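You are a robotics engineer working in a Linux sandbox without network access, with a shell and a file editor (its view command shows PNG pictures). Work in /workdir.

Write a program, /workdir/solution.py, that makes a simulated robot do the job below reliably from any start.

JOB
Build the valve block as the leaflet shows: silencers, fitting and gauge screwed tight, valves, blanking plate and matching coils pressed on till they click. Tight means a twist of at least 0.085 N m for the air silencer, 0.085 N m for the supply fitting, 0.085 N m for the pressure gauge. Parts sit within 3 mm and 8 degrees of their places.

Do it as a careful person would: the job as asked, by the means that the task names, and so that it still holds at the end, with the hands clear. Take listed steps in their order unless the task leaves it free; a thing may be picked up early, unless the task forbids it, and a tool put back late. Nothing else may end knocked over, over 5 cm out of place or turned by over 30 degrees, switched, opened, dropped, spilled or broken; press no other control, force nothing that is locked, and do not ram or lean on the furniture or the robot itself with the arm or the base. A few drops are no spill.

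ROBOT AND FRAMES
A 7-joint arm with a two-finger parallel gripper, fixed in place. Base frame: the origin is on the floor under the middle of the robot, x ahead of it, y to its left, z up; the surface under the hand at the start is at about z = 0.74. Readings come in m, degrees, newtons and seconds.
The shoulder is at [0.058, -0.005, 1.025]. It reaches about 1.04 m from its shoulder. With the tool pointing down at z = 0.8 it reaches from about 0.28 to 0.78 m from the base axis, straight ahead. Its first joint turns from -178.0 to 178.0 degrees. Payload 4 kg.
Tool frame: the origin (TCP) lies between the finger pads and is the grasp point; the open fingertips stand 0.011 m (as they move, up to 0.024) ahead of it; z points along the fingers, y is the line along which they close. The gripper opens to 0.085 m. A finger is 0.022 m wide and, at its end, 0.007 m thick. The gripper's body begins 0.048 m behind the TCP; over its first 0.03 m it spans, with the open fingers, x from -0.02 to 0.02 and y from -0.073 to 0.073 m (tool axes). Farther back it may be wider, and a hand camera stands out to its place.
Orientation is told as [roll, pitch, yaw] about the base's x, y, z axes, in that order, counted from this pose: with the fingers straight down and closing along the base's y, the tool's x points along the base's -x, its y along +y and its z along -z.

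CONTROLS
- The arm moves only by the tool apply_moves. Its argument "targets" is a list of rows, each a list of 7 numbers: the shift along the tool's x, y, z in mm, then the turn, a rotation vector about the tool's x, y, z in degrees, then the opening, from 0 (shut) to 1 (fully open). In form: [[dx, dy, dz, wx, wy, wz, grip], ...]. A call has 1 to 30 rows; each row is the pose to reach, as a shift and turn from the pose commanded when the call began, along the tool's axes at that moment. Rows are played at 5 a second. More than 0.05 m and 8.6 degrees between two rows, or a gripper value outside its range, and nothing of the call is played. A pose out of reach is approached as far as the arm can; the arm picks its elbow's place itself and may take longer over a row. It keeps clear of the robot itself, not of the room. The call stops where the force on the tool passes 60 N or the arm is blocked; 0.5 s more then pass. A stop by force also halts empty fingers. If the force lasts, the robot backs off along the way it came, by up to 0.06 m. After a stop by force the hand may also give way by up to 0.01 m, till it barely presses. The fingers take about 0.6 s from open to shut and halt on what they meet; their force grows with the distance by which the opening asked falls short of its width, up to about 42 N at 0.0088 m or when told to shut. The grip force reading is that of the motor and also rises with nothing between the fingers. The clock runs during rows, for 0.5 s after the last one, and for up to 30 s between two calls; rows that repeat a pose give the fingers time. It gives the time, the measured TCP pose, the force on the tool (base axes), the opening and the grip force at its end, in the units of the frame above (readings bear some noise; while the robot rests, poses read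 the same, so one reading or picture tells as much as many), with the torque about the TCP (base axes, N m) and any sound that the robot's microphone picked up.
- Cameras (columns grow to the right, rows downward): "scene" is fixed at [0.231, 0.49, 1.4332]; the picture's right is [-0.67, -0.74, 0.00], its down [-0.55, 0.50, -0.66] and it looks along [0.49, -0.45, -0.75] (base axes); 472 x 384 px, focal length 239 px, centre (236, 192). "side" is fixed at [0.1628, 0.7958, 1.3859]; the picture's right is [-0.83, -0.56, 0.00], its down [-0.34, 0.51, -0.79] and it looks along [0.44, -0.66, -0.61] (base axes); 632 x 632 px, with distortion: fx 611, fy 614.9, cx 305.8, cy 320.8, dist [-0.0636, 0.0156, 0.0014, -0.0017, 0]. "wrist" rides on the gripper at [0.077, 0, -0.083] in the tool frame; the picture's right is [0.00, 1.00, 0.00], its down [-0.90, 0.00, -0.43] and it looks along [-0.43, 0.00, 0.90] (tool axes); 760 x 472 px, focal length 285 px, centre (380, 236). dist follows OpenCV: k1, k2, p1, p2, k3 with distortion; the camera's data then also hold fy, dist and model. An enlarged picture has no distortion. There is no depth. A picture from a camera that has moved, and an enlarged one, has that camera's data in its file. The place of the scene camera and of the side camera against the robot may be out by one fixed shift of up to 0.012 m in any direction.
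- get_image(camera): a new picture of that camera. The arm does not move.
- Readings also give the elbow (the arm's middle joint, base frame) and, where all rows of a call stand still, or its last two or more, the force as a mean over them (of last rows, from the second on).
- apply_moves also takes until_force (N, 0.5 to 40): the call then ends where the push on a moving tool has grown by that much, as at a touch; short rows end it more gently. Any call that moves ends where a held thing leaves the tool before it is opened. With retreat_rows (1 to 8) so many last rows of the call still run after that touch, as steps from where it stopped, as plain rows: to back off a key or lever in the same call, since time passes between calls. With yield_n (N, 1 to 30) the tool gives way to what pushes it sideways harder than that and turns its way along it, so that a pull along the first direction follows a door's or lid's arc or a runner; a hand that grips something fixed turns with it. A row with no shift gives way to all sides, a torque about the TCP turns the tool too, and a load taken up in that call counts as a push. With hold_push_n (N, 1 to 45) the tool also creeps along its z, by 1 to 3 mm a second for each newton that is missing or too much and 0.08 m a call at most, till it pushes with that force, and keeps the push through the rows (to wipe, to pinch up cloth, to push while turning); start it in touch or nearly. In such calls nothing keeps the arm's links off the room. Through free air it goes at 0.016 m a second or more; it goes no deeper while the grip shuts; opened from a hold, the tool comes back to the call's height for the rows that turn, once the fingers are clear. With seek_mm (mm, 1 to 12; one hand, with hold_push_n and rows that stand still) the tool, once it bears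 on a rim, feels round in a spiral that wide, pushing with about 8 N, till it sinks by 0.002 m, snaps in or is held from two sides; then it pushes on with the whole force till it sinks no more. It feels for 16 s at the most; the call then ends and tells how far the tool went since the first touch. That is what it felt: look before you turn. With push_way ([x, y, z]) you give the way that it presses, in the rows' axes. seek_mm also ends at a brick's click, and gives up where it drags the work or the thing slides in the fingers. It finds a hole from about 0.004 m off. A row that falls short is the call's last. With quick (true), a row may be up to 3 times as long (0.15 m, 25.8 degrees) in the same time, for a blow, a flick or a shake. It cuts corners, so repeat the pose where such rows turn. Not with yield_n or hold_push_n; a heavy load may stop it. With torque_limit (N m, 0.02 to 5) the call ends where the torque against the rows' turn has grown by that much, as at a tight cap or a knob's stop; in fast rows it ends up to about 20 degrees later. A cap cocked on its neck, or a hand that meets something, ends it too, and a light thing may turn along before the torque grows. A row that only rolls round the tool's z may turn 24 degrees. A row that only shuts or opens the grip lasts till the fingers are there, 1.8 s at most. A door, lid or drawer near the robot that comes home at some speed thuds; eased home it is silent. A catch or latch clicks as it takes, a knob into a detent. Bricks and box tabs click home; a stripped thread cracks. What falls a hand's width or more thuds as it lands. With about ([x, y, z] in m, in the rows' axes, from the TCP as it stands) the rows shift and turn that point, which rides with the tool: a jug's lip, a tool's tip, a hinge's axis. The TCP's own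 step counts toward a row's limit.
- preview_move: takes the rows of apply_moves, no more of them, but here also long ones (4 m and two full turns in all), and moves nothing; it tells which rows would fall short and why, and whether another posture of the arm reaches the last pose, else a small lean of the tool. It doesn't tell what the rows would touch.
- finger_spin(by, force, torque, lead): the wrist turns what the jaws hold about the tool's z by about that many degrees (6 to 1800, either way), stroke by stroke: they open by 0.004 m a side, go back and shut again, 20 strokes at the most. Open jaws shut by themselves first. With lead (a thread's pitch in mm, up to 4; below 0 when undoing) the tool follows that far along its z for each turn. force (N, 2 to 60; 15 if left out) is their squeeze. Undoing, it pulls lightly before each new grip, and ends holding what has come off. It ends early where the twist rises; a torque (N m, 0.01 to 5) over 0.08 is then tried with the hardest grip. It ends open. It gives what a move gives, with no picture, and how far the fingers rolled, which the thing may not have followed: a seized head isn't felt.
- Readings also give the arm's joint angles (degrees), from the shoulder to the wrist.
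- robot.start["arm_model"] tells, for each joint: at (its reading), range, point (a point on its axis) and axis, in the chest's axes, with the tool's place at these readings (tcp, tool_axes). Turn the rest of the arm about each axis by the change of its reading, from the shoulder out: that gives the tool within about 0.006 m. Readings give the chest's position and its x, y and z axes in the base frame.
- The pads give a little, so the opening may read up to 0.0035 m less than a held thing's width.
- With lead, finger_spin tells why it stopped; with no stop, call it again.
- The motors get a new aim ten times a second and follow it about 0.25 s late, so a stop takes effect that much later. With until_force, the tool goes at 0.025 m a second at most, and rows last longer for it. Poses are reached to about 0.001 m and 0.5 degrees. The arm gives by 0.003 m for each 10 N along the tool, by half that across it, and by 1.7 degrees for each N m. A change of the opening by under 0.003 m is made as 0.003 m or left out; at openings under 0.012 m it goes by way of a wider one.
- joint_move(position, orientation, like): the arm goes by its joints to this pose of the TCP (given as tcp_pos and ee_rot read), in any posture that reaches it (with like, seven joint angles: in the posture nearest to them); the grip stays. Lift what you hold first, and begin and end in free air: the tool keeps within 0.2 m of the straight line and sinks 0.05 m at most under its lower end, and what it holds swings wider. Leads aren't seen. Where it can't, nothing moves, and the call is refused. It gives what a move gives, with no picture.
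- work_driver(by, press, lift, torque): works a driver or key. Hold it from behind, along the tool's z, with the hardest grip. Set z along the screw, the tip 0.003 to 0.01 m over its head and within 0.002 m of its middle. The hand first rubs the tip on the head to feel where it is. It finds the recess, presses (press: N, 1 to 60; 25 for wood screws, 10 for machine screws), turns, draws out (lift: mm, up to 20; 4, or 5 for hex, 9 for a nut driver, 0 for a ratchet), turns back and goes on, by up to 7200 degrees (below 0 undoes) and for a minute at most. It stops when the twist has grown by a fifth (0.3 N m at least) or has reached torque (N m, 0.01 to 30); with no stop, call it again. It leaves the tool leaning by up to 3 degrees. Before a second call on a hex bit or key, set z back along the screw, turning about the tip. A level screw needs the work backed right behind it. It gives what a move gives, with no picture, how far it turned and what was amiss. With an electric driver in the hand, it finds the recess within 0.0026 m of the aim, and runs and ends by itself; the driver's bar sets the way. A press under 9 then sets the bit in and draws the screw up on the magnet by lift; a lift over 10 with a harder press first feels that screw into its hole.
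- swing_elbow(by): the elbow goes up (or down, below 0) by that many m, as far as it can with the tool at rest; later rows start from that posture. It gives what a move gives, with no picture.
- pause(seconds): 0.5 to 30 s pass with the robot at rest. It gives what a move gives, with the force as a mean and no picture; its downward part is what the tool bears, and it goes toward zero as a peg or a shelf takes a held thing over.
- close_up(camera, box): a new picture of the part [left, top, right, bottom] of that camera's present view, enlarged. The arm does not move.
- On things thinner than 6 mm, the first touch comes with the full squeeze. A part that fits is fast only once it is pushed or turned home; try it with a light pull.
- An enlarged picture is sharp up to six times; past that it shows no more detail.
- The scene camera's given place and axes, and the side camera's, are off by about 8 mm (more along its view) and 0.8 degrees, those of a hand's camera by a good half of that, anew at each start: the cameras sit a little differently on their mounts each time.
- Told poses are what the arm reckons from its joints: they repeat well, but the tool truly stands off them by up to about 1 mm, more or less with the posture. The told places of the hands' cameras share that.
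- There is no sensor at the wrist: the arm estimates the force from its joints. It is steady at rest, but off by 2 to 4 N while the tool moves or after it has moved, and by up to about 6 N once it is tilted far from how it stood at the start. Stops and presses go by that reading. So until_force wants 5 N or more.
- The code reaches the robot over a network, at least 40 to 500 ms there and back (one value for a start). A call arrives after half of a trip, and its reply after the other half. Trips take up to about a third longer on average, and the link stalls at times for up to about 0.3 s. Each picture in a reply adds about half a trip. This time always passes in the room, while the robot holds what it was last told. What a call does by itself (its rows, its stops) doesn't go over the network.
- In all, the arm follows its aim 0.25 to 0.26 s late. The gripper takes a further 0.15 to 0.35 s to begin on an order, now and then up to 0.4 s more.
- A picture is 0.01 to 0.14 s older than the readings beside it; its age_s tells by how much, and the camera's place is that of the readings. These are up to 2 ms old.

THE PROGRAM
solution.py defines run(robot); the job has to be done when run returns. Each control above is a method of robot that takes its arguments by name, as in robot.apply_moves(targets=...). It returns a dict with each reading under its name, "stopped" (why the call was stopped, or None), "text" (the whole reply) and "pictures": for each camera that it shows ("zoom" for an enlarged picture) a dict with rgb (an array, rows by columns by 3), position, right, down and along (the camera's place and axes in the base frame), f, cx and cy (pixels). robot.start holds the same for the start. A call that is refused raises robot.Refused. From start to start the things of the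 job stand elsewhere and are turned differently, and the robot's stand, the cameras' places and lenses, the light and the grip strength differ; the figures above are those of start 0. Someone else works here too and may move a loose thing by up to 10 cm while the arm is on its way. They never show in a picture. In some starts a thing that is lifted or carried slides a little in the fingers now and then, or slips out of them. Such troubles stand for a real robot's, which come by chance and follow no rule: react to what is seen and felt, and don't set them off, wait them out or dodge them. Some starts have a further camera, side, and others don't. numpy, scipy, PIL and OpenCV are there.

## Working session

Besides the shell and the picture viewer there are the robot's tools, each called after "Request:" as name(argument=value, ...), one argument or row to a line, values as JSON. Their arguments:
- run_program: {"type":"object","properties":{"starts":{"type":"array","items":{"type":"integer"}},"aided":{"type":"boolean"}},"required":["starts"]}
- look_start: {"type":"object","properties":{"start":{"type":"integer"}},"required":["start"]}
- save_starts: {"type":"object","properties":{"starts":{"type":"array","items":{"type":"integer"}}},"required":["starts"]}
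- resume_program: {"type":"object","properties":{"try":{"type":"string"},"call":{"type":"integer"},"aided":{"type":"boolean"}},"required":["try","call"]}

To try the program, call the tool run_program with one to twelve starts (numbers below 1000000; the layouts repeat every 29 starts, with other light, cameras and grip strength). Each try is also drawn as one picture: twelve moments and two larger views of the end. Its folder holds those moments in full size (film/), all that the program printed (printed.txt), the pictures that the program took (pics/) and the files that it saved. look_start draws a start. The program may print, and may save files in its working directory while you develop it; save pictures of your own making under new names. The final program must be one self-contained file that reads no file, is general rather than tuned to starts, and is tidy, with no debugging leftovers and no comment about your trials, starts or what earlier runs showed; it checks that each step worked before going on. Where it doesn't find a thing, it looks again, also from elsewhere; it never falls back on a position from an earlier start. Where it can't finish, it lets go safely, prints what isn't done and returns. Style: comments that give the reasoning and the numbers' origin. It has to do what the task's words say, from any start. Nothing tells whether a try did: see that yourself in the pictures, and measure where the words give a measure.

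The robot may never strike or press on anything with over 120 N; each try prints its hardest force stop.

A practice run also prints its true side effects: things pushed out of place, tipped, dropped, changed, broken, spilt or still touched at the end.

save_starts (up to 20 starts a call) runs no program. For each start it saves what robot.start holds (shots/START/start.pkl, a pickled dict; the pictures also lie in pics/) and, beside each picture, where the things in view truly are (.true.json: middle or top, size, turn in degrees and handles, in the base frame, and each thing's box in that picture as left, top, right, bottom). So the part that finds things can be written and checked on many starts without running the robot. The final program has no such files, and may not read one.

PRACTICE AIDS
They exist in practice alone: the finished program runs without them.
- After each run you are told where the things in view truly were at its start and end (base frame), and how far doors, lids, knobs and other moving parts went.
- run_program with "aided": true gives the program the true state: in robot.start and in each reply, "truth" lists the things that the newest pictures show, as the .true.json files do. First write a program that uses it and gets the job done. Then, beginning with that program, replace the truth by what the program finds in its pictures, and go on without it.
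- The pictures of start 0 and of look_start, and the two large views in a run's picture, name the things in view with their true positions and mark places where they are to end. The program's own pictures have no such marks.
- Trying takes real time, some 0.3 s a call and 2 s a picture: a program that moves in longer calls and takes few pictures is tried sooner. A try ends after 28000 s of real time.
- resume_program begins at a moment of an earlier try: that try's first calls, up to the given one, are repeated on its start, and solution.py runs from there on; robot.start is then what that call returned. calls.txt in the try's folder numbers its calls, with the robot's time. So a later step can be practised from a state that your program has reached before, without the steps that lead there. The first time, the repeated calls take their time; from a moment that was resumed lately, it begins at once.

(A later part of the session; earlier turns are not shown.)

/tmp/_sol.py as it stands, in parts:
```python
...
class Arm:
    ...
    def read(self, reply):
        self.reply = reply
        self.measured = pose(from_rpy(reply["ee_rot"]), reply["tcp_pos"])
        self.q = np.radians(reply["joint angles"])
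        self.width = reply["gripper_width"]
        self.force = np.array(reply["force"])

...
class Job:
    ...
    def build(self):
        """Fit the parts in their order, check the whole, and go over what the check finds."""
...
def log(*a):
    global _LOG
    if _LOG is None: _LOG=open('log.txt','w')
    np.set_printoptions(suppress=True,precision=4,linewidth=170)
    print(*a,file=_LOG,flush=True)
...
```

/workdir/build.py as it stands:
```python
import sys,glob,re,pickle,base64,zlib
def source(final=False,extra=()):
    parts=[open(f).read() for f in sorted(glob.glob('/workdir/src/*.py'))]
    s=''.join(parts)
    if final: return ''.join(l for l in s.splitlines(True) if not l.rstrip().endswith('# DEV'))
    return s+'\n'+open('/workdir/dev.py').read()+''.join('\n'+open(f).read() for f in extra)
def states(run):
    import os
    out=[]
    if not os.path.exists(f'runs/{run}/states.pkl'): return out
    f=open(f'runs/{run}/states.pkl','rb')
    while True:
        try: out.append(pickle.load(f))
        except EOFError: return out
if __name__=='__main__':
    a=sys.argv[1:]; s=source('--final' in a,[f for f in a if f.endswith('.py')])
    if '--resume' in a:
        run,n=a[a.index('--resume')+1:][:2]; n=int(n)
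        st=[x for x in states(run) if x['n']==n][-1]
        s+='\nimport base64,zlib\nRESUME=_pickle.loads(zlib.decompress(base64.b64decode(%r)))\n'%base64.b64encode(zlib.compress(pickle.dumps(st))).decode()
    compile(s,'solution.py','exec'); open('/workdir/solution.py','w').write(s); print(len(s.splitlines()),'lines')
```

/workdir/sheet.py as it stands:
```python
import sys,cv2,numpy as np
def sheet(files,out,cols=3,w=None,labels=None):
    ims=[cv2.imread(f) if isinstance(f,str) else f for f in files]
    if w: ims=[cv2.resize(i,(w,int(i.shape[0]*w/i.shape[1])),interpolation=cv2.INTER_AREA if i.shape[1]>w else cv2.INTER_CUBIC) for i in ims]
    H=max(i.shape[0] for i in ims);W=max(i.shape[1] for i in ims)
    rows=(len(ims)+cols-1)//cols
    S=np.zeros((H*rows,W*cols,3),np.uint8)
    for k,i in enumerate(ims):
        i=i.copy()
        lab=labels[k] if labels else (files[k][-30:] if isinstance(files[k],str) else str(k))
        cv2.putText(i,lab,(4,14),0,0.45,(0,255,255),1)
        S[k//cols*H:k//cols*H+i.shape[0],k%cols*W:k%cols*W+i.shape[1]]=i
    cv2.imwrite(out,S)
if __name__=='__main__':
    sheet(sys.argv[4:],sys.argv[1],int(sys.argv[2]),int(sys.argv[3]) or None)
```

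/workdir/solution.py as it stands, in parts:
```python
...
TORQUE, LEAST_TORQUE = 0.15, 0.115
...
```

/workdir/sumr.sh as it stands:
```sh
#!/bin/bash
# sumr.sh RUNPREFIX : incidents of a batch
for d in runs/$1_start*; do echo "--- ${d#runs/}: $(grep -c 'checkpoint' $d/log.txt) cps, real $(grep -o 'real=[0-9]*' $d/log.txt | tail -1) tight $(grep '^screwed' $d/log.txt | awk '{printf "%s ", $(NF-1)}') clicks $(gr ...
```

Request:
run_program(
  starts=[1014,1015,1016,1017,1018,1019,1020,1021,1022,1023],
)

```text
start 1014: the program ran to its end; ended at 1406 s after 612 calls; force stops 0; side effects: none; picture: runs/022_start1014/film.png
truly, at the start (base frame, m): valve manifold middle [0.686, 0.17, 0.756], turned -90.0 degrees; air silencer middle [0.728, 0.364, 0.748], turned -167.0 degrees; air silencer middle [0.604, 0.269, 0.748], turned -174.0 degrees; supply fitting middle [0.554, 0.336, 0.749], turned 177.0 degrees; pressure gauge middle [0.561, 0.11, 0.76], turned 5.0 degrees; blue valve middle [0.8, -0.168, 0.75], turned -131.0 degrees; red valve middle [0.593, -0.134, 0.75], turned -79.0 degrees; yellow valve middle [0.663, -0.257, 0.75], turned -36.0 degrees; blanking plate middle [0.581, 0.195, 0.752], turned 60.0 degrees; blue solenoid coil middle [0.59, -0.032, 0.753], turned -106.0 degrees; red solenoid coil middle [0.588, 0.028, 0.753], turned 145.0 degrees; yellow solenoid coil middle [0.568, -0.239, 0.753], turned 22.0 degrees; valve holder middle [0.678, -0.095, 0.747], turned -90.0 degrees; red module box middle [0.493, -0.535, 0.753], turned -88.0 degrees; blue module box middle [0.393, -0.535, 0.753], turned -92.0 degrees
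truly, at the end (base frame, m): valve manifold middle [0.686, 0.17, 0.756], turned -90.0 degrees; air silencer middle [0.713, 0.28, 0.785], turned 120.0 degrees; air silencer middle [0.661, 0.28, 0.785], turned 63.0 degrees; supply fitting middle [0.662, 0.23, 0.782], turned 121.0 degrees; pressure gauge middle [0.712, 0.23, 0.79], turned -166.0 degrees; blue valve middle [0.688, 0.183, 0.797], turned -90.0 degrees; red valve middle [0.688, 0.143, 0.797], turned -90.0 degrees; yellow valve middle [0.689, 0.103, 0.797], turned -90.0 degrees; blanking plate middle [0.688, 0.063, 0.776], turned 90.0 degrees; blue solenoid coil middle [0.71, 0.183, 0.815], turned -107.0 degrees; red solenoid coil middle [0.71, 0.143, 0.815], turned 149.0 degrees; yellow solenoid coil middle [0.711, 0.103, 0.815], turned 24.0 degrees; valve holder middle [0.678, -0.097, 0.747], turned -90.0 degrees; valve block leaflet middle [0.865, 0.267, 0.873], turned -91.0 degrees; fitting holder middle [0.643, 0.41, 0.747], turned -90.0 degrees
The valve block is built.

start 1015: the program ran to its end; ended at 1536 s after 721 calls; force stops 0; side effects: none; picture: runs/022_start1015/film.png
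truly, at the start (base frame, m): valve manifold middle [0.631, 0.19, 0.756], turned 46.0 degrees; air silencer middle [0.612, 0.355, 0.748], turned -112.0 degrees; air silencer middle [0.648, 0.559, 0.748], turned 143.0 degrees; supply fitting middle [0.548, 0.348, 0.749], turned 96.0 degrees; pressure gauge middle [0.566, 0.559, 0.76], turned -76.0 degrees; blue valve middle [0.743, -0.219, 0.75], turned -105.0 degrees; red valve middle [0.625, -0.168, 0.751], turned -139.0 degrees; yellow valve middle [0.862, -0.08, 0.75], turned 175.0 degrees; blanking plate middle [0.678, -0.022, 0.759], turned -90.0 degrees; blue solenoid coil middle [0.563, -0.062, 0.753], turned -53.0 degrees; red solenoid coil middle [0.536, 0.024, 0.753], turned 11.0 degrees; yellow solenoid coil middle [0.593, 0.022, 0.753], turned 118.0 degrees; red module box middle [0.493, -0.485, 0.753], turned -88.0 degrees; valve holder middle [0.678, -0.045, 0.747], turned -90.0 degrees; blue module box middle [0.393, -0.485, 0.753], turned -92.0 degrees
truly, at the end (base frame, m): valve manifold middle [0.63, 0.19, 0.756], turned 45.0 degrees; air silencer middle [0.533, 0.132, 0.785], turned 50.0 degrees; air silencer middle [0.57, 0.095, 0.785], turned 45.0 degrees; supply fitting middle [0.605, 0.131, 0.782], turned -164.0 degrees; pressure gauge middle [0.57, 0.166, 0.79], turned 128.0 degrees; blue valve middle [0.62, 0.182, 0.797], turned 45.0 degrees; red valve middle [0.648, 0.21, 0.797], turned 45.0 degrees; yellow valve middle [0.677, 0.239, 0.797], turned 45.0 degrees; blanking plate middle [0.704, 0.268, 0.776], turned -135.0 degrees; blue solenoid coil middle [0.605, 0.198, 0.815], turned -33.0 degrees; red solenoid coil middle [0.633, 0.226, 0.815], turned 29.0 degrees; yellow solenoid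 coil middle [0.661, 0.255, 0.815], turned 135.0 degrees; valve holder middle [0.677, -0.047, 0.747], turned -90.0 degrees; valve block leaflet middle [0.867, 0.22, 0.873], turned -90.0 degrees
The valve block is built.

start 1016: the program ran to its end; ended at 1596 s after 671 calls; force stops 0; side effects: none; picture: runs/022_start1016/film.png
truly, at the start (base frame, m): valve manifold middle [0.697, 0.125, 0.756], turned 85.0 degrees; air silencer middle [0.55, 0.505, 0.748], turned -169.0 degrees; air silencer middle [0.846, 0.408, 0.748], turned 58.0 degrees; supply fitting middle [0.6, 0.272, 0.749], turned 7.0 degrees; pressure gauge middle [0.699, 0.513, 0.76], turned 73.0 degrees; blue valve middle [0.686, -0.324, 0.75], turned -94.0 degrees; red valve middle [0.571, -0.057, 0.75], turned 35.0 degrees; yellow valve middle [0.556, 0.122, 0.75], turned 33.0 degrees; blanking plate middle [0.793, -0.189, 0.752], turned 149.0 degrees; blue solenoid coil middle [0.541, -0.163, 0.753], turned 22.0 degrees; red solenoid coil middle [0.604, -0.261, 0.753], turned 154.0 degrees; yellow solenoid coil middle [0.548, -0.261, 0.753], turned 73.0 degrees
truly, at the end (base frame, m): valve manifold middle [0.697, 0.125, 0.756], turned 85.0 degrees; air silencer middle [0.661, 0.017, 0.785], turned -6.0 degrees; air silencer middle [0.713, 0.013, 0.785], turned 90.0 degrees; supply fitting middle [0.717, 0.063, 0.782], turned 85.0 degrees; pressure gauge middle [0.667, 0.067, 0.79], turned 101.0 degrees; blue valve middle [0.695, 0.112, 0.796], turned 85.0 degrees; red valve middle [0.698, 0.152, 0.796], turned 85.0 degrees; yellow valve middle [0.701, 0.192, 0.796], turned 85.0 degrees; blanking plate middle [0.704, 0.232, 0.776], turned 85.0 degrees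; blue solenoid coil middle [0.673, 0.114, 0.815], turned 41.0 degrees; red solenoid coil middle [0.676, 0.154, 0.815], turned 149.0 degrees; yellow solenoid coil middle [0.68, 0.194, 0.815], turned 101.0 degrees; valve block leaflet middle [0.872, 0.141, 0.873], turned -90.0 degrees; valve holder middle [0.678, -0.145, 0.747], turned -90.0 degrees; fitting holder middle [0.638, 0.36, 0.747], turned -92.0 degrees
The valve block is built.

start 1017: the program ran to its end; ended at 1415 s after 594 calls; force stops 0; side effects: none; picture: runs/022_start1017/film.png
truly, at the start (base frame, m): valve manifold middle [0.673, 0.047, 0.756], turned -100.0 degrees; air silencer middle [0.696, 0.331, 0.748], turned -91.0 degrees; air silencer middle [0.535, 0.178, 0.748], turned 109.0 degrees; supply fitting middle [0.538, 0.076, 0.749], turned -130.0 degrees; pressure gauge middle [0.582, 0.381, 0.76], turned 79.0 degrees; blue valve middle [0.769, -0.409, 0.75], turned 20.0 degrees; red valve middle [0.53, -0.107, 0.75], turned -114.0 degrees; yellow valve middle [0.569, -0.194, 0.75], turned -2.0 degrees; blanking plate middle [0.531, -0.284, 0.752], turned 117.0 degrees; blue solenoid coil middle [0.527, 0.122, 0.753], turned -111.0 degrees; red solenoid coil middle [0.539, 0.003, 0.753], turned 21.0 degrees; yellow solenoid coil middle [0.483, -0.212, 0.753], turned -85.0 degrees; fitting holder middle [0.643, 0.26, 0.747], turned -90.0 degrees
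truly, at the end (base frame, m): valve manifold middle [0.672, 0.048, 0.756], turned -102.0 degrees; air silencer middle [0.721, 0.15, 0.785], turned 19.0 degrees; air silencer middle [0.67, 0.161, 0.785], turned 23.0 degrees; supply fitting middle [0.66, 0.112, 0.782], turned 78.0 degrees; pressure gauge middle [0.709, 0.102, 0.79], turned 178.0 degrees; blue valve middle [0.677, 0.06, 0.797], turned -102.0 degrees; red valve middle [0.669, 0.021, 0.796], turned -102.0 degrees; yellow valve middle [0.661, -0.018, 0.797], turned -102.0 degrees; blanking plate middle [0.652, -0.057, 0.776], turned 79.0 degrees; blue solenoid coil middle [0.698, 0.056, 0.815], turned -125.0 degrees; red solenoid coil middle [0.69, 0.017, 0.815], turned 35.0 degrees; yellow solenoid coil middle [0.682, -0.022, 0.815], turned -72.0 degrees; valve block leaflet middle [0.861, 0.041, 0.873], turned -90.0 degrees; valve holder middle [0.678, -0.245, 0.747], turned -90.0 degrees; fitting holder middle [0.643, 0.26, 0.747], turned -90.0 degrees
The valve block is built.

start 1018: the program ran to its end; ended at 1293 s after 560 calls; force stops 0; side effects: none; picture: runs/022_start1018/film.png
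truly, at the start (base frame, m): valve manifold middle [0.648, 0.02, 0.756], turned -90.0 degrees; air silencer middle [0.668, 0.277, 0.748], turned -177.0 degrees; air silencer middle [0.718, 0.324, 0.748], turned -36.0 degrees; supply fitting middle [0.511, 0.227, 0.749], turned 165.0 degrees; pressure gauge middle [0.797, 0.332, 0.76], turned -11.0 degrees; blue valve middle [0.624, -0.16, 0.779], turned -45.0 degrees; red valve middle [0.545, -0.22, 0.773], turned -4.0 degrees; yellow valve middle [0.527, 0.126, 0.75], turned -95.0 degrees; blanking plate middle [0.503, -0.058, 0.752], turned -39.0 degrees; blue solenoid coil middle [0.524, -0.418, 0.753], turned -148.0 degrees; red solenoid coil middle [0.738, -0.3, 0.753], turned -89.0 degrees; yellow solenoid coil middle [0.561, 0.04, 0.753], turned 96.0 degrees; fitting holder middle [0.593, 0.26, 0.747], turned -90.0 degrees; valve block leaflet middle [0.819, 0.018, 0.873], turned -88.0 degrees; valve holder middle [0.631, -0.243, 0.747], turned -89.0 degrees
truly, at the end (base frame, m): valve manifold middle [0.638, 0.026, 0.756], turned -97.0 degrees; air silencer middle [0.679, 0.132, 0.785], turned -1.0 degrees; air silencer middle [0.628, 0.139, 0.785], turned 23.0 degrees; supply fitting middle [0.621, 0.089, 0.782], turned -7.0 degrees; pressure gauge middle [0.671, 0.083, 0.79], turned 103.0 degrees; blue valve middle [0.641, 0.039, 0.796], turned -97.0 degrees; red valve middle [0.636, -0.001, 0.797], turned -97.0 degrees; yellow valve middle [0.631, -0.04, 0.797], turned -97.0 degrees; blanking plate middle [0.626, -0.08, 0.776], turned -97.0 degrees; blue solenoid coil middle [0.663, 0.036, 0.815], turned -129.0 degrees; red solenoid coil middle [0.658, -0.004, 0.815], turned -127.0 degrees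; yellow solenoid coil middle [0.653, -0.043, 0.815], turned 56.0 degrees; valve block leaflet middle [0.819, 0.018, 0.873], turned -88.0 degrees; valve holder middle [0.631, -0.243, 0.747], turned -89.0 degrees
The valve block is built.

start 1019: the program ran to its end; ended at 1452 s after 595 calls; force stops 0; side effects: none; picture: runs/022_start1019/film.png
truly, at the start (base frame, m): valve manifold middle [0.649, 0.166, 0.756], turned -93.0 degrees; air silencer middle [0.566, 0.502, 0.748], turned 61.0 degrees; air silencer middle [0.481, 0.313, 0.748], turned 3.0 degrees; supply fitting middle [0.556, 0.246, 0.749], turned 55.0 degrees; pressure gauge middle [0.47, 0.25, 0.76], turned 88.0 degrees; blue valve middle [0.473, 0.104, 0.75], turned -16.0 degrees; red valve middle [0.645, -0.223, 0.75], turned -48.0 degrees; yellow valve middle [0.531, -0.009, 0.75], turned 139.0 degrees; blanking plate middle [0.526, -0.105, 0.752], turned -121.0 degrees; blue solenoid coil middle [0.555, 0.112, 0.753], turned 46.0 degrees; red solenoid coil middle [0.736, -0.15, 0.753], turned 179.0 degrees; yellow solenoid coil middle [0.525, 0.195, 0.753], turned -103.0 degrees; valve holder middle [0.628, -0.095, 0.747], turned -90.0 degrees; red module box middle [0.443, -0.535, 0.753], turned -88.0 degrees
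truly, at the end (base frame, m): valve manifold middle [0.65, 0.165, 0.756], turned -93.0 degrees; air silencer middle [0.632, 0.277, 0.785], turned 116.0 degrees; air silencer middle [0.684, 0.274, 0.785], turned 117.0 degrees; supply fitting middle [0.629, 0.227, 0.782], turned 116.0 degrees; pressure gauge middle [0.679, 0.224, 0.79], turned -141.0 degrees; blue valve middle [0.653, 0.178, 0.797], turned -93.0 degrees; red valve middle [0.65, 0.138, 0.797], turned -93.0 degrees; yellow valve middle [0.648, 0.098, 0.797], turned -93.0 degrees; blanking plate middle [0.645, 0.058, 0.776], turned -93.0 degrees; blue solenoid coil middle [0.675, 0.177, 0.815], turned 11.0 degrees; red solenoid coil middle [0.672, 0.137, 0.815], turned 178.0 degrees; yellow solenoid coil middle [0.67, 0.097, 0.815], turned -136.0 degrees; valve block leaflet middle [0.822, 0.167, 0.873], turned -90.0 degrees; valve holder middle [0.628, -0.095, 0.747], turned -90.0 degrees; fitting holder middle [0.593, 0.41, 0.747], turned -90.0 degrees
The valve block is built.

start 1020: the program ran to its end; ended at 1527 s after 578 calls; force stops 0; side effects: none; picture: runs/022_start1020/film.png
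truly, at the start (base frame, m): valve manifold middle [0.412, 0.5, 0.756], turned -44.0 degrees; air silencer middle [0.232, 0.52, 0.748], turned 85.0 degrees; air silencer middle [0.307, 0.417, 0.748], turned -84.0 degrees; supply fitting middle [0.151, 0.753, 0.749], turned 57.0 degrees; pressure gauge middle [0.232, 0.713, 0.76], turned 153.0 degrees; blue valve middle [0.669, 0.188, 0.754], turned -64.0 degrees; red valve middle [0.576, 0.09, 0.75], turned 62.0 degrees; yellow valve middle [0.642, 0.326, 0.755], turned 63.0 degrees; blanking plate middle [0.367, 0.393, 0.752], turned -40.0 degrees; blue solenoid coil middle [0.228, 0.431, 0.753], turned 141.0 degrees; red solenoid coil middle [0.459, 0.24, 0.753], turned 144.0 degrees; yellow solenoid coil middle [0.378, 0.316, 0.753], turned -159.0 degrees; fitting holder middle [0.2, 0.638, 0.747], turned -45.0 degrees
truly, at the end (base frame, m): valve manifold middle [0.412, 0.499, 0.756], turned -44.0 degrees; air silencer middle [0.353, 0.596, 0.785], turned 165.0 degrees; air silencer middle [0.316, 0.558, 0.785], turned 170.0 degrees; supply fitting middle [0.352, 0.524, 0.782], turned -164.0 degrees; pressure gauge middle [0.387, 0.559, 0.79], turned -12.0 degrees; blue valve middle [0.404, 0.51, 0.796], turned -44.0 degrees; red valve middle [0.433, 0.482, 0.796], turned -44.0 degrees; yellow valve middle [0.461, 0.454, 0.796], turned -44.0 degrees; blanking plate middle [0.49, 0.426, 0.776], turned -44.0 degrees; blue solenoid coil middle [0.42, 0.525, 0.815], turned 153.0 degrees; red solenoid coil middle [0.448, 0.497, 0.815], turned 166.0 degrees; yellow solenoid coil middle [0.477, 0.47, 0.815], turned -129.0 degrees; valve holder middle [0.6, 0.273, 0.747], turned -36.0 degrees; valve block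 leaflet middle [0.516, 0.642, 0.873], turned -47.0 degrees
The valve block is built.

start 1021: the program ran to its end; ended at 1688 s after 738 calls; force stops 0; side effects: none; picture: runs/022_start1021/film.png
truly, at the start (base frame, m): valve manifold middle [0.648, 0.15, 0.756], turned -87.0 degrees; air silencer middle [0.508, 0.222, 0.748], turned -79.0 degrees; air silencer middle [0.496, 0.411, 0.748], turned -7.0 degrees; supply fitting middle [0.482, 0.079, 0.749], turned -57.0 degrees; pressure gauge middle [0.534, 0.151, 0.76], turned -107.0 degrees; blue valve middle [0.706, -0.124, 0.751], turned -20.0 degrees; red valve middle [0.628, -0.262, 0.755], turned -91.0 degrees; yellow valve middle [0.53, -0.008, 0.75], turned 167.0 degrees; blanking plate middle [0.49, -0.149, 0.752], turned 17.0 degrees; blue solenoid coil middle [0.517, -0.293, 0.753], turned -87.0 degrees; red solenoid coil middle [0.541, -0.225, 0.753], turned 113.0 degrees; yellow solenoid coil middle [0.783, -0.27, 0.753], turned -120.0 degrees; fitting holder middle [0.593, 0.36, 0.747], turned -90.0 degrees; valve block leaflet middle [0.822, 0.147, 0.873], turned -90.0 degrees
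truly, at the end (base frame, m): valve manifold middle [0.65, 0.15, 0.756], turned -87.0 degrees; air silencer middle [0.672, 0.261, 0.785], turned 95.0 degrees; air silencer middle [0.62, 0.258, 0.785], turned 126.0 degrees; supply fitting middle [0.622, 0.209, 0.782], turned 123.0 degrees; pressure gauge middle [0.672, 0.211, 0.79], turned -112.0 degrees; blue valve middle [0.651, 0.163, 0.796], turned -87.0 degrees; red valve middle [0.653, 0.123, 0.796], turned -87.0 degrees; yellow valve middle [0.655, 0.083, 0.797], turned -87.0 degrees; blanking plate middle [0.656, 0.043, 0.776], turned 93.0 degrees; blue solenoid coil middle [0.673, 0.164, 0.815], turned 5.0 degrees; red solenoid coil middle [0.675, 0.124, 0.815], turned 139.0 degrees; yellow solenoid coil middle [0.677, 0.084, 0.815], turned -146.0 degrees; valve holder middle [0.628, -0.145, 0.747], turned -90.0 degrees; valve block leaflet middle [0.822, 0.147, 0.873], turned -90.0 degrees
The valve block is built.

start 1022: the program ran to its end; ended at 1395 s after 630 calls; force stops 0; side effects: none; picture: runs/022_start1022/film.png
truly, at the start (base frame, m): valve manifold middle [0.666, 0.146, 0.756], turned -90.0 degrees; air silencer middle [0.541, 0.372, 0.748], turned -102.0 degrees; air silencer middle [0.496, 0.208, 0.748], turned -57.0 degrees; supply fitting middle [0.552, 0.283, 0.749], turned 127.0 degrees; pressure gauge middle [0.572, 0.199, 0.76], turned -15.0 degrees; blue valve middle [0.853, -0.155, 0.75], turned 42.0 degrees; red valve middle [0.545, -0.206, 0.75], turned -9.0 degrees; yellow valve middle [0.546, -0.104, 0.75], turned -169.0 degrees; blanking plate middle [0.76, -0.301, 0.752], turned -22.0 degrees; blue solenoid coil middle [0.568, 0.109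, 0.753], turned 39.0 degrees; red solenoid coil middle [0.549, 0.035, 0.753], turned -6.0 degrees; yellow solenoid coil middle [0.547, -0.028, 0.753], turned 97.0 degrees; valve holder middle [0.678, -0.145, 0.747], turned -90.0 degrees
truly, at the end (base frame, m): valve manifold middle [0.663, 0.146, 0.756], turned -91.0 degrees; air silencer middle [0.641, 0.256, 0.785], turned 119.0 degrees; air silencer middle [0.693, 0.255, 0.785], turned 116.0 degrees; supply fitting middle [0.64, 0.206, 0.782], turned 29.0 degrees; pressure gauge middle [0.69, 0.205, 0.79], turned 176.0 degrees; blue valve middle [0.665, 0.159, 0.796], turned -91.0 degrees; red valve middle [0.664, 0.119, 0.796], turned -91.0 degrees; yellow valve middle [0.663, 0.079, 0.797], turned -91.0 degrees; blanking plate middle [0.662, 0.039, 0.776], turned 89.0 degrees; blue solenoid coil middle [0.687, 0.158, 0.815], turned -1.0 degrees; red solenoid coil middle [0.686, 0.118, 0.815], turned -3.0 degrees; yellow solenoid coil middle [0.685, 0.078, 0.815], turned 104.0 degrees; valve block leaflet middle [0.852, 0.202, 0.873], turned -85.0 degrees; valve holder middle [0.678, -0.146, 0.747], turned -90.0 degrees; fitting holder middle [0.642, 0.359, 0.747], turned -90.0 degrees
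The valve block is built.

start 1023: the program ran to its end; ended at 1319 s after 582 calls; force stops 0; side effects: none; picture: runs/022_start1023/film.png
truly, at the start (base frame, m): valve manifold middle [0.649, 0.119, 0.756], turned -92.0 degrees; air silencer middle [0.479, 0.131, 0.748], turned 108.0 degrees; air silencer middle [0.465, 0.059, 0.748], turned 7.0 degrees; supply fitting middle [0.544, 0.476, 0.749], turned 53.0 degrees; pressure gauge middle [0.512, 0.214, 0.76], turned 155.0 degrees; blue valve middle [0.511, -0.253, 0.75], turned -52.0 degrees; red valve middle [0.53, -0.133, 0.75], turned 57.0 degrees; yellow valve middle [0.637, -0.34, 0.75], turned -62.0 degrees; blanking plate middle [0.778, -0.2, 0.752], turned 148.0 degrees; blue solenoid coil middle [0.488, -0.008, 0.753], turned 37.0 degrees; red solenoid coil middle [0.554, 0.108, 0.753], turned -149.0 degrees; yellow solenoid coil middle [0.568, 0.029, 0.753], turned 6.0 degrees; fitting holder middle [0.593, 0.36, 0.747], turned -90.0 degrees
truly, at the end (base frame, m): valve manifold middle [0.647, 0.117, 0.756], turned -93.0 degrees; air silencer middle [0.628, 0.228, 0.785], turned 117.0 degrees; air silencer middle [0.68, 0.226, 0.785], turned 118.0 degrees; supply fitting middle [0.625, 0.179, 0.782], turned -2.0 degrees; pressure gauge middle [0.675, 0.176, 0.79], turned -161.0 degrees; blue valve middle [0.649, 0.13, 0.797], turned -93.0 degrees; red valve middle [0.647, 0.09, 0.797], turned -93.0 degrees; yellow valve middle [0.645, 0.05, 0.797], turned -93.0 degrees; blanking plate middle [0.643, 0.01, 0.776], turned 87.0 degrees; blue solenoid coil middle [0.671, 0.129, 0.815], turned 30.0 degrees; red solenoid coil middle [0.669, 0.089, 0.815],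 turned 176.0 degrees; yellow solenoid coil middle [0.667, 0.049, 0.815], turned 61.0 degrees; valve holder middle [0.628, -0.145, 0.747], turned -90.0 degrees; valve block leaflet middle [0.816, 0.098, 0.873], turned -91.0 degrees
The valve block is built.
```

```bash
cd /workdir; ./sumr.sh 022; grep -n "^block manifold\|located\|locate" runs/022_start1018/log.txt | head -30 | cut -c1-150
```

```text
--- 022_start1014: 22 cps, real real=1267 tight 2 2 2 2  clicks 7
275:TROUBLE the fitting has slid too far in the fingers;277:== set down None;279:== set down None;281:== set down None;831:felt 1.0 [0.2 1. ];
--- 022_start1015: 26 cps, real real=1295 tight 2 2 2 2  clicks 7
112:felt -1.8 [1.5 1.8];220:felt 2.0 [ 3.1 -2.7];306:TROUBLE the fitting is not as it was;633:hold red valve SLID 0.67 0.92 0.92 [-1.5  0.8 -0. ] [1.  0.4 5.6] [-0.   8.7 -0. ];702:felt -1.9 [-0.2 -4.4];
--- 022_start1016: 24 cps, real real=1306 tight 2 2 2 2  clicks 7
134:felt 1.9 [-6.2 -0.4];225:TROUBLE the silencer 2 is not as it was;716:felt 7.6 [-1.3 -0.2];
--- 022_start1017: 22 cps, real real=1233 tight 2 2 2 2  clicks 7
508:TROUBLE the red valve is not as it was;
--- 022_start1018: 20 cps, real real=1188 tight 2 2 2 2  clicks 7
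162:felt 4.4 [0.6 2.7];335:hold fitting SLID 0.85 1.0 0.76 [4.1 0.4 0. ] [0.7 0.4 4.9] [ 0.  -0.9 -0. ];502:felt 6.0 [-3.5 -1.9];
--- 022_start1019: 22 cps, real real=1240 tight 2 2 2 2  clicks 7

--- 022_start1020: 20 cps, real real=1280 tight 2 2 2 2  clicks 7
185:felt 2.4 [-2.3  1. ];
--- 022_start1021: 26 cps, real real=1502 tight 2 2 2 2  clicks 7
84:TROUBLE the silencer 1 is not as it was;390:felt 4.6 [ 1.2 -1.7];528:TROUBLE the red valve has slid too far in the fingers;530:== set down None;532:== set down None;534:== set down None;646:hold yellow valve SLID 0.33 0.91 0.87 [-0.3  1.1  0. ] [-0.1  1.1 17.7] [0.1 0.4 0. ];759: #546 heard: thud;760:TROUBLE the red coil slipped out of the fingers;790:TROUBLE the red coil slipped out of the fingers;830:TROUBLE the red coil slipped out of the fingers;962:hold yellow coil SLID 0.54 0.98 0.87 [1.  1.2 0. ] [2.7 1.  5.5] [-0.  -0.1  0. ];
--- 022_start1022: 23 cps, real real=1240 tight 2 2 2 2  clicks 7
256:TROUBLE the fitting is not as it was;635:felt 0.4 [1.7 1.6];674:felt 7.8 [-1.9 -0.8];712:hold plate SLID 0.76 1.0 0.79 [ 1.7 -1.   0. ] [-1.3  0.3  1. ] [ 0.  -4.9  0. ];
--- 022_start1023: 21 cps, real real=1218 tight 2 2 2 2  clicks 7
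504:felt 7.6 [-2.8 -1.1];610:felt 7.6 [-2.3  0.8];
156:block manifold 0.94 0.23 [-0.5  0.4  0.   0.  -0.   0. ]
231:block manifold 0.9 0.23 [-0.3  0.9  0.   0.  -0.   0.1]
336:block manifold 0.94 0.34 [-0.7  0.5  0.   0.  -0.   0. ]
410:block manifold 1.0 0.43 [ 0.3  0.2  0.  -0.   0.   0.1]
451:block manifold 0.85 0.64 [ 0.1  0.3 -0.   0.  -0.   0.1]
493:block manifold 0.92 0.44 [-0.5  0.3 -0.   0.  -0.  -0.1]
574:block manifold 0.99 0.1 [ 0.   0.4 -0.   0.   0.   0. ]
614:block manifold 0.94 0.16 [-0.2 -0.  -0.   0.   0.   0. ]
```

```bash
cd /workdir; cat lg2.sh; sed -n 268,292p runs/022_start1014/log.txt | sed 's/ q=\[[^]]*\]//' | cut -c1-230; echo; sed -n 521,545p runs/022_start1021/log.txt | sed 's/ q=\[[^]]*\]//' | cut -c1-230
```

```text
#!/bin/bash
# lg2.sh run from to : call-level log between call numbers
awk -v a=$2 -v b=$3 '{ if ($1 ~ /^#[0-9]+$/) n=substr($1,2)+0; if (n>=a && n<=b) print }' runs/$1/log.txt | grep -v -E "^  #[0-9]+ picture|^[a-z 12]+ \[(\(|\])" | sed -E 's/ q=\[[^]]*\]//; s/the force on the tool changed by as much as was asked/FORCE/; s/, .push_way.*\]\}/}/; s/; the commanded pose.*//; s/ gf=[0-9.]+//; s/apply_moves/am/; s/joint_move/jm/; s/ +/ /g' | cut -c1-${4:-260}
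  #199 t=531.3 joint_move   p=[0.5754, 0.3565, 0.8264] r=[10.8, 15.6, -111.5] F=[-2.1, -0.8, -2.2] w=20.6 gf=28.6 err[0.1 0.1 0.3] 
  #200 t=534.0 joint_move   p=[0.5855, 0.3624, 0.8263] r=[8.5, 38.6, -127.8] F=[-0.4, 0.6, -0.8] w=20.6 gf=29.1 err[-0.  -0.2  0.2] 
  #201 t=536.9 joint_move   p=[0.5952, 0.369, 0.826] r=[-0.1, 59.9, -150.4] F=[-0.3, -1.3, -2.4] w=20.6 gf=28.8 err[-0.6  0.2 -0.1] 
  #202 t=538.0 joint_move   p=[0.5952, 0.3687, 0.7958] r=[-0.1, 59.9, -150.4] F=[-0.9, -1.9, 0.4] w=20.6 gf=28.7 err[-0.6 -0.1 -0.3] 
  #203 picture 60 f=553.9 real=654
hold fitting  1.0 1.0 0.83 [-0.4  0.4 -0. ] [ 0.7  0.4 -1.1] [-0.   0.4 -0. ]
block fitting holder 1.0 0.78 [-1.1 -0.1 -2.1  0.  -0.   0.1]
TROUBLE the fitting has slid too far in the fingers
  #204 t=539.6 apply_moves 3  p=[0.5955, 0.3688, 0.826] r=[-0.1, 59.9, -150.3] F=[0.4, -1.2, -1.6] w=20.6 gf=28.6 err[-0.3  0.  -0.1] 
== set down None
  #205 t=544.8 apply_moves 3  p=[0.5956, 0.369, 0.8562] r=[-0.1, 59.9, -150.3] F=[0.7, -1.8, -1.9] w=20.6 gf=28.6 err[-0.2  0.2  0.1] 
== set down None
  #206 t=549.7 apply_moves 3  p=[0.5952, 0.3687, 0.886] r=[-0.1, 59.8, -150.3] F=[0.1, -0.6, -2.3] w=20.6 gf=29.3 err[-0.6 -0.1 -0.1] 
== set down None
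  #207 t=555.1 apply_moves 4  p=[0.5954, 0.3688, 0.8862] r=[-0.1, 59.9, -150.4] F=[-0.4, -1.2, -1.8] w=20.6 gf=28.8 err[-0.4  0.   0.1] 
  #208 t=556.0 apply_moves 1 {'until_force': 6} p=[0.5954, 0.3688, 0.8863] r=[-0.1, 59.9, -150.3] F=[-0.4, -1.2, -1.8] w=20.6 gf=28.4 err[-0.4  0.   0.2] 
  #209 t=561.4 apply_moves 7 {'until_force': 6} p=[0.596, 0.3692, 0.7763] r=[-0.1, 59.9, -150.3] F=[-0.2, -0.3, 0.8] w=20.6 gf=28.9 err[ 0.2  0.4 36.3] stopped in row 6: the force on the tool changed by as much as was asked; the c
  #210 t=563.3 apply_moves 4  p=[0.596, 0.3689, 0.7763] r=[-0.1, 59.9, -150.3] F=[1.0, -0.4, 0.1] w=32.5 gf=0.2 err[ 0.  -0.3  0. ] 
  #211 t=564.3 apply_moves 2  p=[0.5622, 0.3493, 0.7999] r=[-0.1, 59.9, -150.3] F=[-0.9, -1.8, -1.5] w=32.5 gf=0.1 err[-0.  -0.5  1. ] 
  #212 t=567.6 joint_move   p=[0.585, 0.2782, 0.8717] r=[1.6, 42.6, -150.5] F=[-0.2, -0.8, -1.3] w=32.5 gf=0.1 err[-0.3 -0.2  0.3] 
  #213 t=570.7 joint_move   p=[0.6082, 0.2071, 0.9434] r=[1.5, 25.4, -150.1] F=[0.0, -0.1, 0.8] w=32.5 gf=0.0 err[ 0.3 -0.5  0.3] 
  #214 t=573.7 joint_move   p=[0.6311, 0.1364, 1.0144] r=[0.2, 8.1, -149.9] F=[-1.0, -0.8, 0.0] w=32.5 gf=0.0 err[ 0.1 -0.5 -0.1] 
  #215 picture 61 f=500.3 real=689
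block found manifold [1.0, 1.0, 0.5, 0.2] 0.89 0.7 0.0
  #216 t=576.6 joint_move   p=[0.6205, 0.2444, 1.0111] r=[0.0, 7.8, -134.9] F=[-0.1, 0.0, 0.9] w=32.5 gf=0.1 err[-0.2  0.2  0.7] 

  #378 t=1050.6 joint_move   p=[0.63, -0.2709, 0.8505] r=[0.0, -40.5, -91.1] F=[0.5, -1.3, 0.7] w=76.0 gf=33.8 err[ 0.3 -0.3  0.2] 
  #379 t=1053.7 joint_move   p=[0.6288, -0.1774, 0.8497] r=[-16.5, -5.8, -95.6] F=[1.0, 0.0, -1.5] w=76.0 gf=33.8 err[-0.1 -0.1 -0.6] 
  #380 t=1056.7 joint_move   p=[0.6281, -0.084, 0.85] r=[0.0, 38.2, -89.9] F=[-0.8, 1.3, -2.9] w=76.0 gf=34.0 err[ 0.  -0.  -0.3] 
  #381 t=1057.8 joint_move   p=[0.6282, -0.0844, 0.7978] r=[0.0, 38.2, -89.9] F=[0.7, 1.3, -0.3] w=76.0 gf=33.7 err[ 0.1 -0.4  0.1] 
  #382 picture 104 f=450.1 real=1019
hold red valve  0.92 1.0 0.96 [-0.4  1.9 -0. ] [ 2.2  1.  -3.6] [ 0.  -0.1  0. ]
block valve holder 1.0 0.3 [ 0.8 -0.9 -0.7 -0.  -0.   0.1]
TROUBLE the red valve has slid too far in the fingers
  #383 t=1059.7 apply_moves 3  p=[0.6281, -0.0841, 0.828] r=[0.0, 38.2, -89.9] F=[0.2, 2.6, -2.0] w=76.0 gf=34.0 err[ 0.  -0.1  0.3] 
== set down None
  #384 t=1063.6 apply_moves 3  p=[0.6274, -0.0838, 0.8579] r=[0.0, 38.1, -89.9] F=[0.4, 1.8, -1.9] w=76.0 gf=33.7 err[-0.7  0.2  0.2] 
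== set down None
  #385 t=1067.4 apply_moves 3  p=[0.6283, -0.0837, 0.8884] r=[0.0, 38.1, -89.8] F=[0.1, 0.1, -1.5] w=76.0 gf=33.9 err[0.2 0.3 0.7] 
== set down None
  #386 t=1071.5 apply_moves 4  p=[0.6282, -0.084, 0.8879] r=[0.0, 38.2, -89.9] F=[0.2, 0.2, -1.8] w=76.0 gf=34.2 err[ 0.1 -0.   0.2] 
  #387 t=1072.3 apply_moves 1 {'until_force': 6} p=[0.6282, -0.084, 0.8879] r=[0.0, 38.2, -89.9] F=[0.2, 0.2, -1.7] w=76.0 gf=34.1 err[ 0.1 -0.   0.2] 
  #388 t=1078.0 apply_moves 7 {'until_force': 6} p=[0.6286, -0.0835, 0.7731] r=[-0.2, 38.2, -90.0] F=[1.0, 1.5, 0.2] w=76.0 gf=33.9 err[ 0.5  0.5 33.1] stopped in row 6: the force on the tool changed by as much as was asked; the c
  #389 t=1079.9 apply_moves 4  p=[0.6285, -0.0842, 0.7728] r=[-0.2, 38.2, -90.0] F=[0.0, 0.8, 1.1] w=85.2 gf=0.0 err[-0.1 -0.7 -0.3] 
  #390 t=1081.0 apply_moves 2  p=[0.6282, -0.1118, 0.8086] r=[-0.1, 38.1, -89.9] F=[-0.4, 1.3, 0.1] w=85.2 gf=0.0 err[-0.6 -0.5  0.1] 
  #391 t=1083.0 joint_move   p=[0.6398, -0.0136, 0.9125] r=[-4.7, 22.2, -89.1] F=[1.1, 1.8, -0.4] w=85.2 gf=0.0 err[ 0.2 -0.1  0.8] 
  #392 t=1085.0 joint_move   p=[0.6504, 0.084, 1.0144] r=[-0.2, 8.1, -90.1] F=[0.5, -0.4, -0.3] w=85.2 gf=0.0 err[-0.  -0.3  0.2] 
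  #393 picture 105 f=435.6 real=1049
block found manifold [0.99, 0.99, 0.55, 0.19] 0.66 0.7 0.1
  #394 t=1087.5 joint_move   p=[0.6231, -0.0588, 1.0108] r=[0.0, 8.0, -104.9] F=[-1.3, 2.1, 0.2] w=85.2 gf=0.0 err[0.1 0.1 0.5] 
  #395 t=1089.2 joint_move   p=[0.5957, -0.2024, 1.006] r=[-0.2, 8.2, -120.0] F=[1.2, 1.7, -0.4] w=85.2 gf=0.1 err[-0.1 -0.2 -0.2] 
```

```bash
cd /workdir; python3 - <<'E'
from lib import *
import build
for s in build.states('022_start1018'):
    T=s['poses']['manifold']; print(s['n'],s['label'],T[:2,3].round(4),round(math.degrees(math.atan2(T[1,0],T[0,0])),1))
E
```

```text
56 silencer 1 [0.65   0.0199] -90.1
77 silencer 1 [0.65   0.0199] -90.1
102 silencer 1 [0.65   0.0199] -90.1
129 silencer 2 [0.6512 0.0227] -90.4
155 silencer 2 [0.6512 0.0227] -90.4
184 fitting [0.6515 0.0228] -90.5
203 fitting [0.6515 0.0228] -90.5
229 fitting [0.6515 0.0228] -90.5
256 gauge [0.6512 0.023 ] -90.6
283 gauge [0.6512 0.023 ] -90.6
309 blue valve [0.6419 0.027 ] -99.1
340 red valve [0.6421 0.0268] -99.1
372 yellow valve [0.6392 0.026 ] -97.4
397 yellow valve [0.6392 0.026 ] -97.4
428 plate [0.6395 0.026 ] -97.4
455 blue coil [0.6395 0.0254] -97.4
482 red coil [0.6394 0.0259] -97.4
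503 red coil [0.6394 0.0259] -97.4
528 yellow coil [0.6394 0.0261] -97.4
553 final [0.6396 0.0259] -97.4
```

```bash
cd /workdir; ./lg2.sh 022_start1018 283 310 220
```

```text
block found fitting holder [0.99, 0.98, 0.98, 0.98] 0.8 0.3 0.0
== checkpoint 283 gauge
 #284 t=767.1 jm p=[0.5908, 0.2345, 1.0054] r=[-0.1, 7.8, -120.1] F=[-0.8, 2.0, 1.1] w=52.4 err[ 0.3 -0. -0.6] 
 #286 t=769.5 jm p=[0.5317, 0.3121, 0.996] r=[22.6, -11.8, -95.0] F=[0.9, 1.7, -0.6] w=52.4 err[ 0. -0.5 0.1] 
== at gauge [0.6221 0.291 0.7729] 0
== move gauge -> manifold cost 0.1 lean 0 w 40 [0.6758 0.0828 0.7629]
 #288 t=772.2 am 4 p=[0.5318, 0.3121, 0.9959] r=[22.5, -11.8, -95.0] F=[1.0, 1.6, -0.6] w=52.4 err[ 0.1 -0.5 -0. ] 
 #289 t=774.5 jm p=[0.6227, 0.2906, 0.8495] r=[-0.4, 0.0, -121.6] F=[0.1, -0.8, 1.4] w=52.4 err[ 0.4 -0.2 -1. ] 
pre-grasp gauge 1.0 1.0 [ 0.4 0.1 -0. 0. -0. 0.3]
 #291 t=775.6 am 1 p=[0.623, 0.2912, 0.8276] r=[-0.4, 0.0, -121.5] F=[0.3, 0.4, -0.7] w=52.4 err[ 0.3 0.2 -0.3] 
 #292 t=777.0 am 1 {'until_force': 10} p=[0.6229, 0.2906, 0.8052] r=[-0.3, 0.0, -121.5] F=[0.2, 0.7, 2.1] w=52.4 err[ 0.3 -0.5 -0.2] 
 #293 t=778.8 am 4 p=[0.6227, 0.2906, 0.8051] r=[-0.5, 0.0, -121.5] F=[0.3, -0.4, 1.3] w=39.2 err[ 0.1 -0.5 -0.3] 
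 #294 t=780.1 am 4 p=[0.6226, 0.291, 0.8276] r=[-0.5, 0.0, -121.5] F=[0.4, -0.9, -0.1] w=39.2 err[ 0. -0.1 0.2] 
left fitting holder 0.91 0.58 [ 0.2 0.5 -0.1 0. -0. 0.1]
 #296 t=781.6 jm p=[0.6218, 0.2912, 0.8874] r=[-0.5, -0.1, -121.5] F=[0.3, 0.4, -0.4] w=39.2 err[-0. 0.3 -0.1] 
 #297 t=782.9 jm p=[0.6493, 0.1867, 0.8869] r=[-0.2, -0.2, -136.0] F=[-0.3, -0.1, -0.1] w=39.2 err[ 0.5 -0.2 -0.6] 
 #298 t=784.9 jm p=[0.6751, 0.0836, 0.8873] r=[0.1, 0.3, -150.5] F=[-0.4, -1.0, 0.9] w=39.2 err[-0.6 0.7 -0.2] 
 #299 t=786.7 jm p=[0.6756, 0.0835, 0.8418] r=[0.1, 0.2, -150.5] F=[0.2, 1.2, 0.6] w=39.2 err[-0.1 0.6 0.2] 
hold gauge 0.97 0.99 0.85 [-0.1 0.6 0. ] [0.3 0.5 1.2] [ 0. 1.2 -0. ]
block manifold 1.0 0.43 [ 0.3 0.2 0. -0. 0. 0.1]
 #301 t=787.7 am 1 p=[0.6762, 0.0836, 0.8338] r=[0.1, 0.2, -150.5] F=[-0.3, 0.9, -0.1] w=39.2 err[ 0.5 -0.1 0.2] 
 #302 t=789.1 am 1 {'until_force': 7} p=[0.6755, 0.0836, 0.8264] r=[0.2, 0.1, -150.5] F=[1.0, 1.2, 1.1] w=39.2 err[-0.2 -0.1 5.3] stopped in row 1: FORCE
lowered gauge manifold 4.8
 #303 t=855.2 finger_spin {'by': 1440, 'force': 15, 'torque': 0.15, 'lead': 1.3} p=[0.6756, 0.0829, 0.8242] r=[-0.1, 0.1, 9.0] F=[1.2, 0.8, 2.0] w=58.0 fingers rolled: 920.0 | strokes: 6
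 #304 t=882.6 finger_spin {'by': 360, 'force': 15, 'torque': 0.15, 'lead': 1.3} p=[0.6747, 0.0832, 0.8238] r=[0.2, 0.2, 82.0] F=[2.2, 0.3, 2.0] w=58.5 fingers rolled: 143.0 | strokes: 3 | stopped: the twist at the wrist 
 #305 t=894.8 finger_spin {'by': 360, 'force': 15, 'torque': 0.15, 'lead': 1.3} p=[0.6747, 0.0832, 0.8242] r=[0.0, 0.2, 75.0] F=[-1.6, 0.0, 2.4] w=58.5 fingers rolled: 2.0 | strokes: 2 | stopped: the twist at the wrist r
screwed gauge 2 2.6
 #306 t=895.8 am 2 p=[0.6746, 0.0825, 0.8687] r=[0.0, 0.2, 75.1] F=[-0.5, 2.3, 1.9] w=58.5 err[-0.1 -0.9 -0.5] 
 #308 t=897.8 jm p=[0.6516, 0.0877, 1.014] r=[-0.3, 7.8, 89.9] F=[0.8, 0.9, 2.6] w=58.5 err[ 0.4 -0.3 0.4] 
block found manifold [0.14, 0.92, 0.46, 0.24] 0.82 10.2 8.6
sits gauge 2 0.97 0.47 [-0.1 -0.1 -0.3 -0. 0. 0. ] 0.95 1.0 [-0.2 0. -0.2] 0.2
== checkpoint 309 blue valve
 #310 t=900.6 jm p=[0.6239, -0.0955, 1.0125] r=[-0.1, 7.9, 89.9] F=[1.3, 1.3, 1.4] w=58.5 err[-0.3 -0. -0.1] 
```

```bash
cd /workdir; grep -n "def hand_room" -A22 src/10_geometry.py; grep -n "def room" -A22 src/10_geometry.py; grep -n "== move" runs/022_start1014/log.txt | head -8; grep -n "== move" runs/022_start1021/log.txt | sed -n 9,14p
```

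```text
346:    def hand_room(self, T, width, ignore=(), enough=0.03, floor=True):
347-        hand = Hand.at(width)
348-        return self.room(carry(T, hand.points), hand.radii, ignore, enough, floor)
349-
350-    def hidden(self, eye, points, ignore=()):
351-        """Which points cannot be seen from the eye."""
352-        hidden = np.zeros(len(points), bool)
353-        centre = points.mean(0)
354-        spread = np.linalg.norm(points - centre, axis=1).max()
355-        for name, T in self.poses.items():
356-            shape = self.shape(name)
357-            off_line = np.linalg.norm(np.cross(unit(centre - eye), carry(T, shape.middle) - eye))
358-            if name not in ignore and off_line < shape.radius + spread:
359-                back = inverse(T)
360-                for solid in shape.solids:
361-                    hidden |= solid.hides(carry(back, eye), carry(back, points))
362-        return hidden
331:    def room(self, points, radii=0.0, ignore=(), enough=0.03, floor=True):
332-        """The smallest gap between a cloud of balls and anything known, up to `enough`."""
333-        radii = np.broadcast_to(radii, len(points))
334-        least = min(enough, (points[:, 2] - radii).min() - BENCH_Z) if floor else enough
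335-        for name, T in self.poses.items():
336-            if name not in ignore:
337-                shape = self.shape(name)
338-                off = points - carry(T, shape.middle)
339-                near = np.einsum("ij,ij->i", off, off) < (shape.radius + radii + max(least, 0)) ** 2
340-                if near.any():
341-                    least = min(least, (shape.distance(carry(inverse(T), points[near])) - radii[near]).min())
342-        for solid, T in self.fences:
343-            least = min(least, (solid.distance(carry(inverse(T), points)) - radii).min())
344-        return least
345-
346-    def hand_room(self, T, width, ignore=(), enough=0.03, floor=True):
347-        hand = Hand.at(width)
348-        return self.room(carry(T, hand.points), hand.radii, ignore, enough, floor)
349-
350-    def hidden(self, eye, points, ignore=()):
351-        """Which points cannot be seen from the eye."""
352-        hidden = np.zeros(len(points), bool)
353-        centre = points.mean(0)
76:== move silencer 1 -> None cost 2.9 lean 135 w 16 [ 0.5222 -0.0209  0.75  ]
105:== move silencer 1 -> fitting holder cost 1.2 lean 52 w 16 [0.6721 0.3789 0.7471]
139:== move silencer 1 -> manifold cost 0.2 lean 0 w 16 [0.7132 0.2789 0.7636]
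177:== move silencer 2 -> fitting holder cost 1.6 lean 60 w 16 [0.6121 0.3785 0.747 ]
213:== move silencer 2 -> manifold cost 0.1 lean 0 w 16 [0.6608 0.2787 0.7639]
255:== move fitting -> fitting holder cost 2.6 lean 60 w 20 [0.6124 0.3783 0.7504]
303:== move fitting -> manifold cost 0.7 lean 0 w 18 [0.6608 0.2286 0.7639]
345:== move gauge -> fitting holder cost 1.7 lean 52 w 40 [0.6122 0.4381 0.7469]
367:== move gauge -> manifold cost 0.2 lean 0 w 40 [0.6708 0.2111 0.7635]
409:== move blue valve -> None cost 1.8 lean 105 w 76 [0.5124 0.0979 0.75  ]
437:== move blue valve -> valve holder cost 2.4 lean 45 w 76 [ 0.6285 -0.0767  0.7468]
469:== move blue valve -> manifold cost 0.7 lean 0 w 20 [0.6495 0.1629 0.7636]
512:== move red valve -> valve holder cost 2.3 lean 38 w 76 [ 0.6281 -0.077   0.7471]
555:== move red valve -> manifold cost 0.8 lean 0 w 76 [0.6523 0.1222 0.764 ]
```

```bash
cd /workdir; grep -n "#30[345] " runs/022_start1018/log.txt | sed 's/ q=\[[^]]*\]//' | cut -c150-520; python3 - <<'E'
import glob,re,collections
import numpy as np
R=collections.defaultdict(list)
for f in sorted(glob.glob('/workdir/runs/0[12][0-9]_start*/log.txt')):
    L=open(f).read().split('\n'); 
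    if f.split('/')[-2][:3]<'015': continue
    for i,l in enumerate(L):
        if l.startswith('screwed'):
            nm=l.split()[1]
            for m in L[i:i+14]:
                if m.startswith('block found manifold'):
                    d,a=map(float,m.split()[-2:]); R[nm].append((a,d,f.split('/')[-2])); break
for k,v in R.items():
    a=np.array([x[0] for x in v]); print(k,len(v),np.percentile(a,[50,75,90,95]).round(1),sorted(v)[-7:])
E
```

```text
] w=58.0 gf=0.0  fingers rolled: 920.0 | strokes: 6
 w=58.5 gf=0.1  fingers rolled: 143.0 | strokes: 3 | stopped: the twist at the wrist rose to the torque asked for
] w=58.5 gf=0.1  fingers rolled: 2.0 | strokes: 2 | stopped: the twist at the wrist rose to the torque asked for
silencer 140 [0.1 0.1 0.1 0.2] [(0.2, 0.6, '019_start82'), (0.2, 0.7, '015_start4'), (0.2, 1.0, '022_start1022'), (0.2, 1.1, '022_start1019'), (0.3, 3.1, '022_start1018'), (0.3, 6.7, '015_start7'), (1.1, 3.8, '016_start18')]
fitting 71 [0.  0.1 0.1 0.1] [(0.1, 0.7, '022_start1017'), (0.1, 0.8, '016_start22'), (0.1, 0.8, '021_start78'), (0.1, 1.0, '018_start68'), (0.1, 1.4, '015_start11'), (0.2, 0.4, '015_start7'), (0.2, 0.8, '015_start12')]
gauge 69 [0.2 0.8 2.3 2.7] [(2.5, 3.7, '015_start3'), (2.6, 2.6, '021_start75'), (2.6, 6.3, '021_start84'), (2.7, 1.9, '021_start78'), (3.0, 3.5, '016_start18'), (6.2, 7.0, '015_start7'), (8.6, 10.2, '022_start1018')]
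```

```bash
cd /workdir; cp solution.py keep/sol022.py; rm -rf keep/src022; cp -r src keep/src022; sed -n 300,305p runs/022_start1018/calls.txt | cut -c1-150
cat > spin_t.py <<'E'
def run(robot):
    tight=0
    for by in (1440,360,360,360,360):
        r=robot.finger_spin(by=by,force=FORCE,torque=TORQUE,lead=1.3)
        print(r['t'],r['tcp_pos'],r['moment'],[l for l in r['text'].split('\n') if l.startswith(('fingers','strokes','stopped'))])
        tight+='torque asked for' in (r['stopped'] or '')
        if tight==2: break
E
(echo "FORCE,TORQUE=15,0.15"; cat spin_t.py) > solution.py
```

```text
300 786.7 s close_up
301 787.7 s apply_moves
302 789.1 s apply_moves
303 855.2 s finger_spin
304 882.6 s finger_spin
305 894.8 s finger_spin
```

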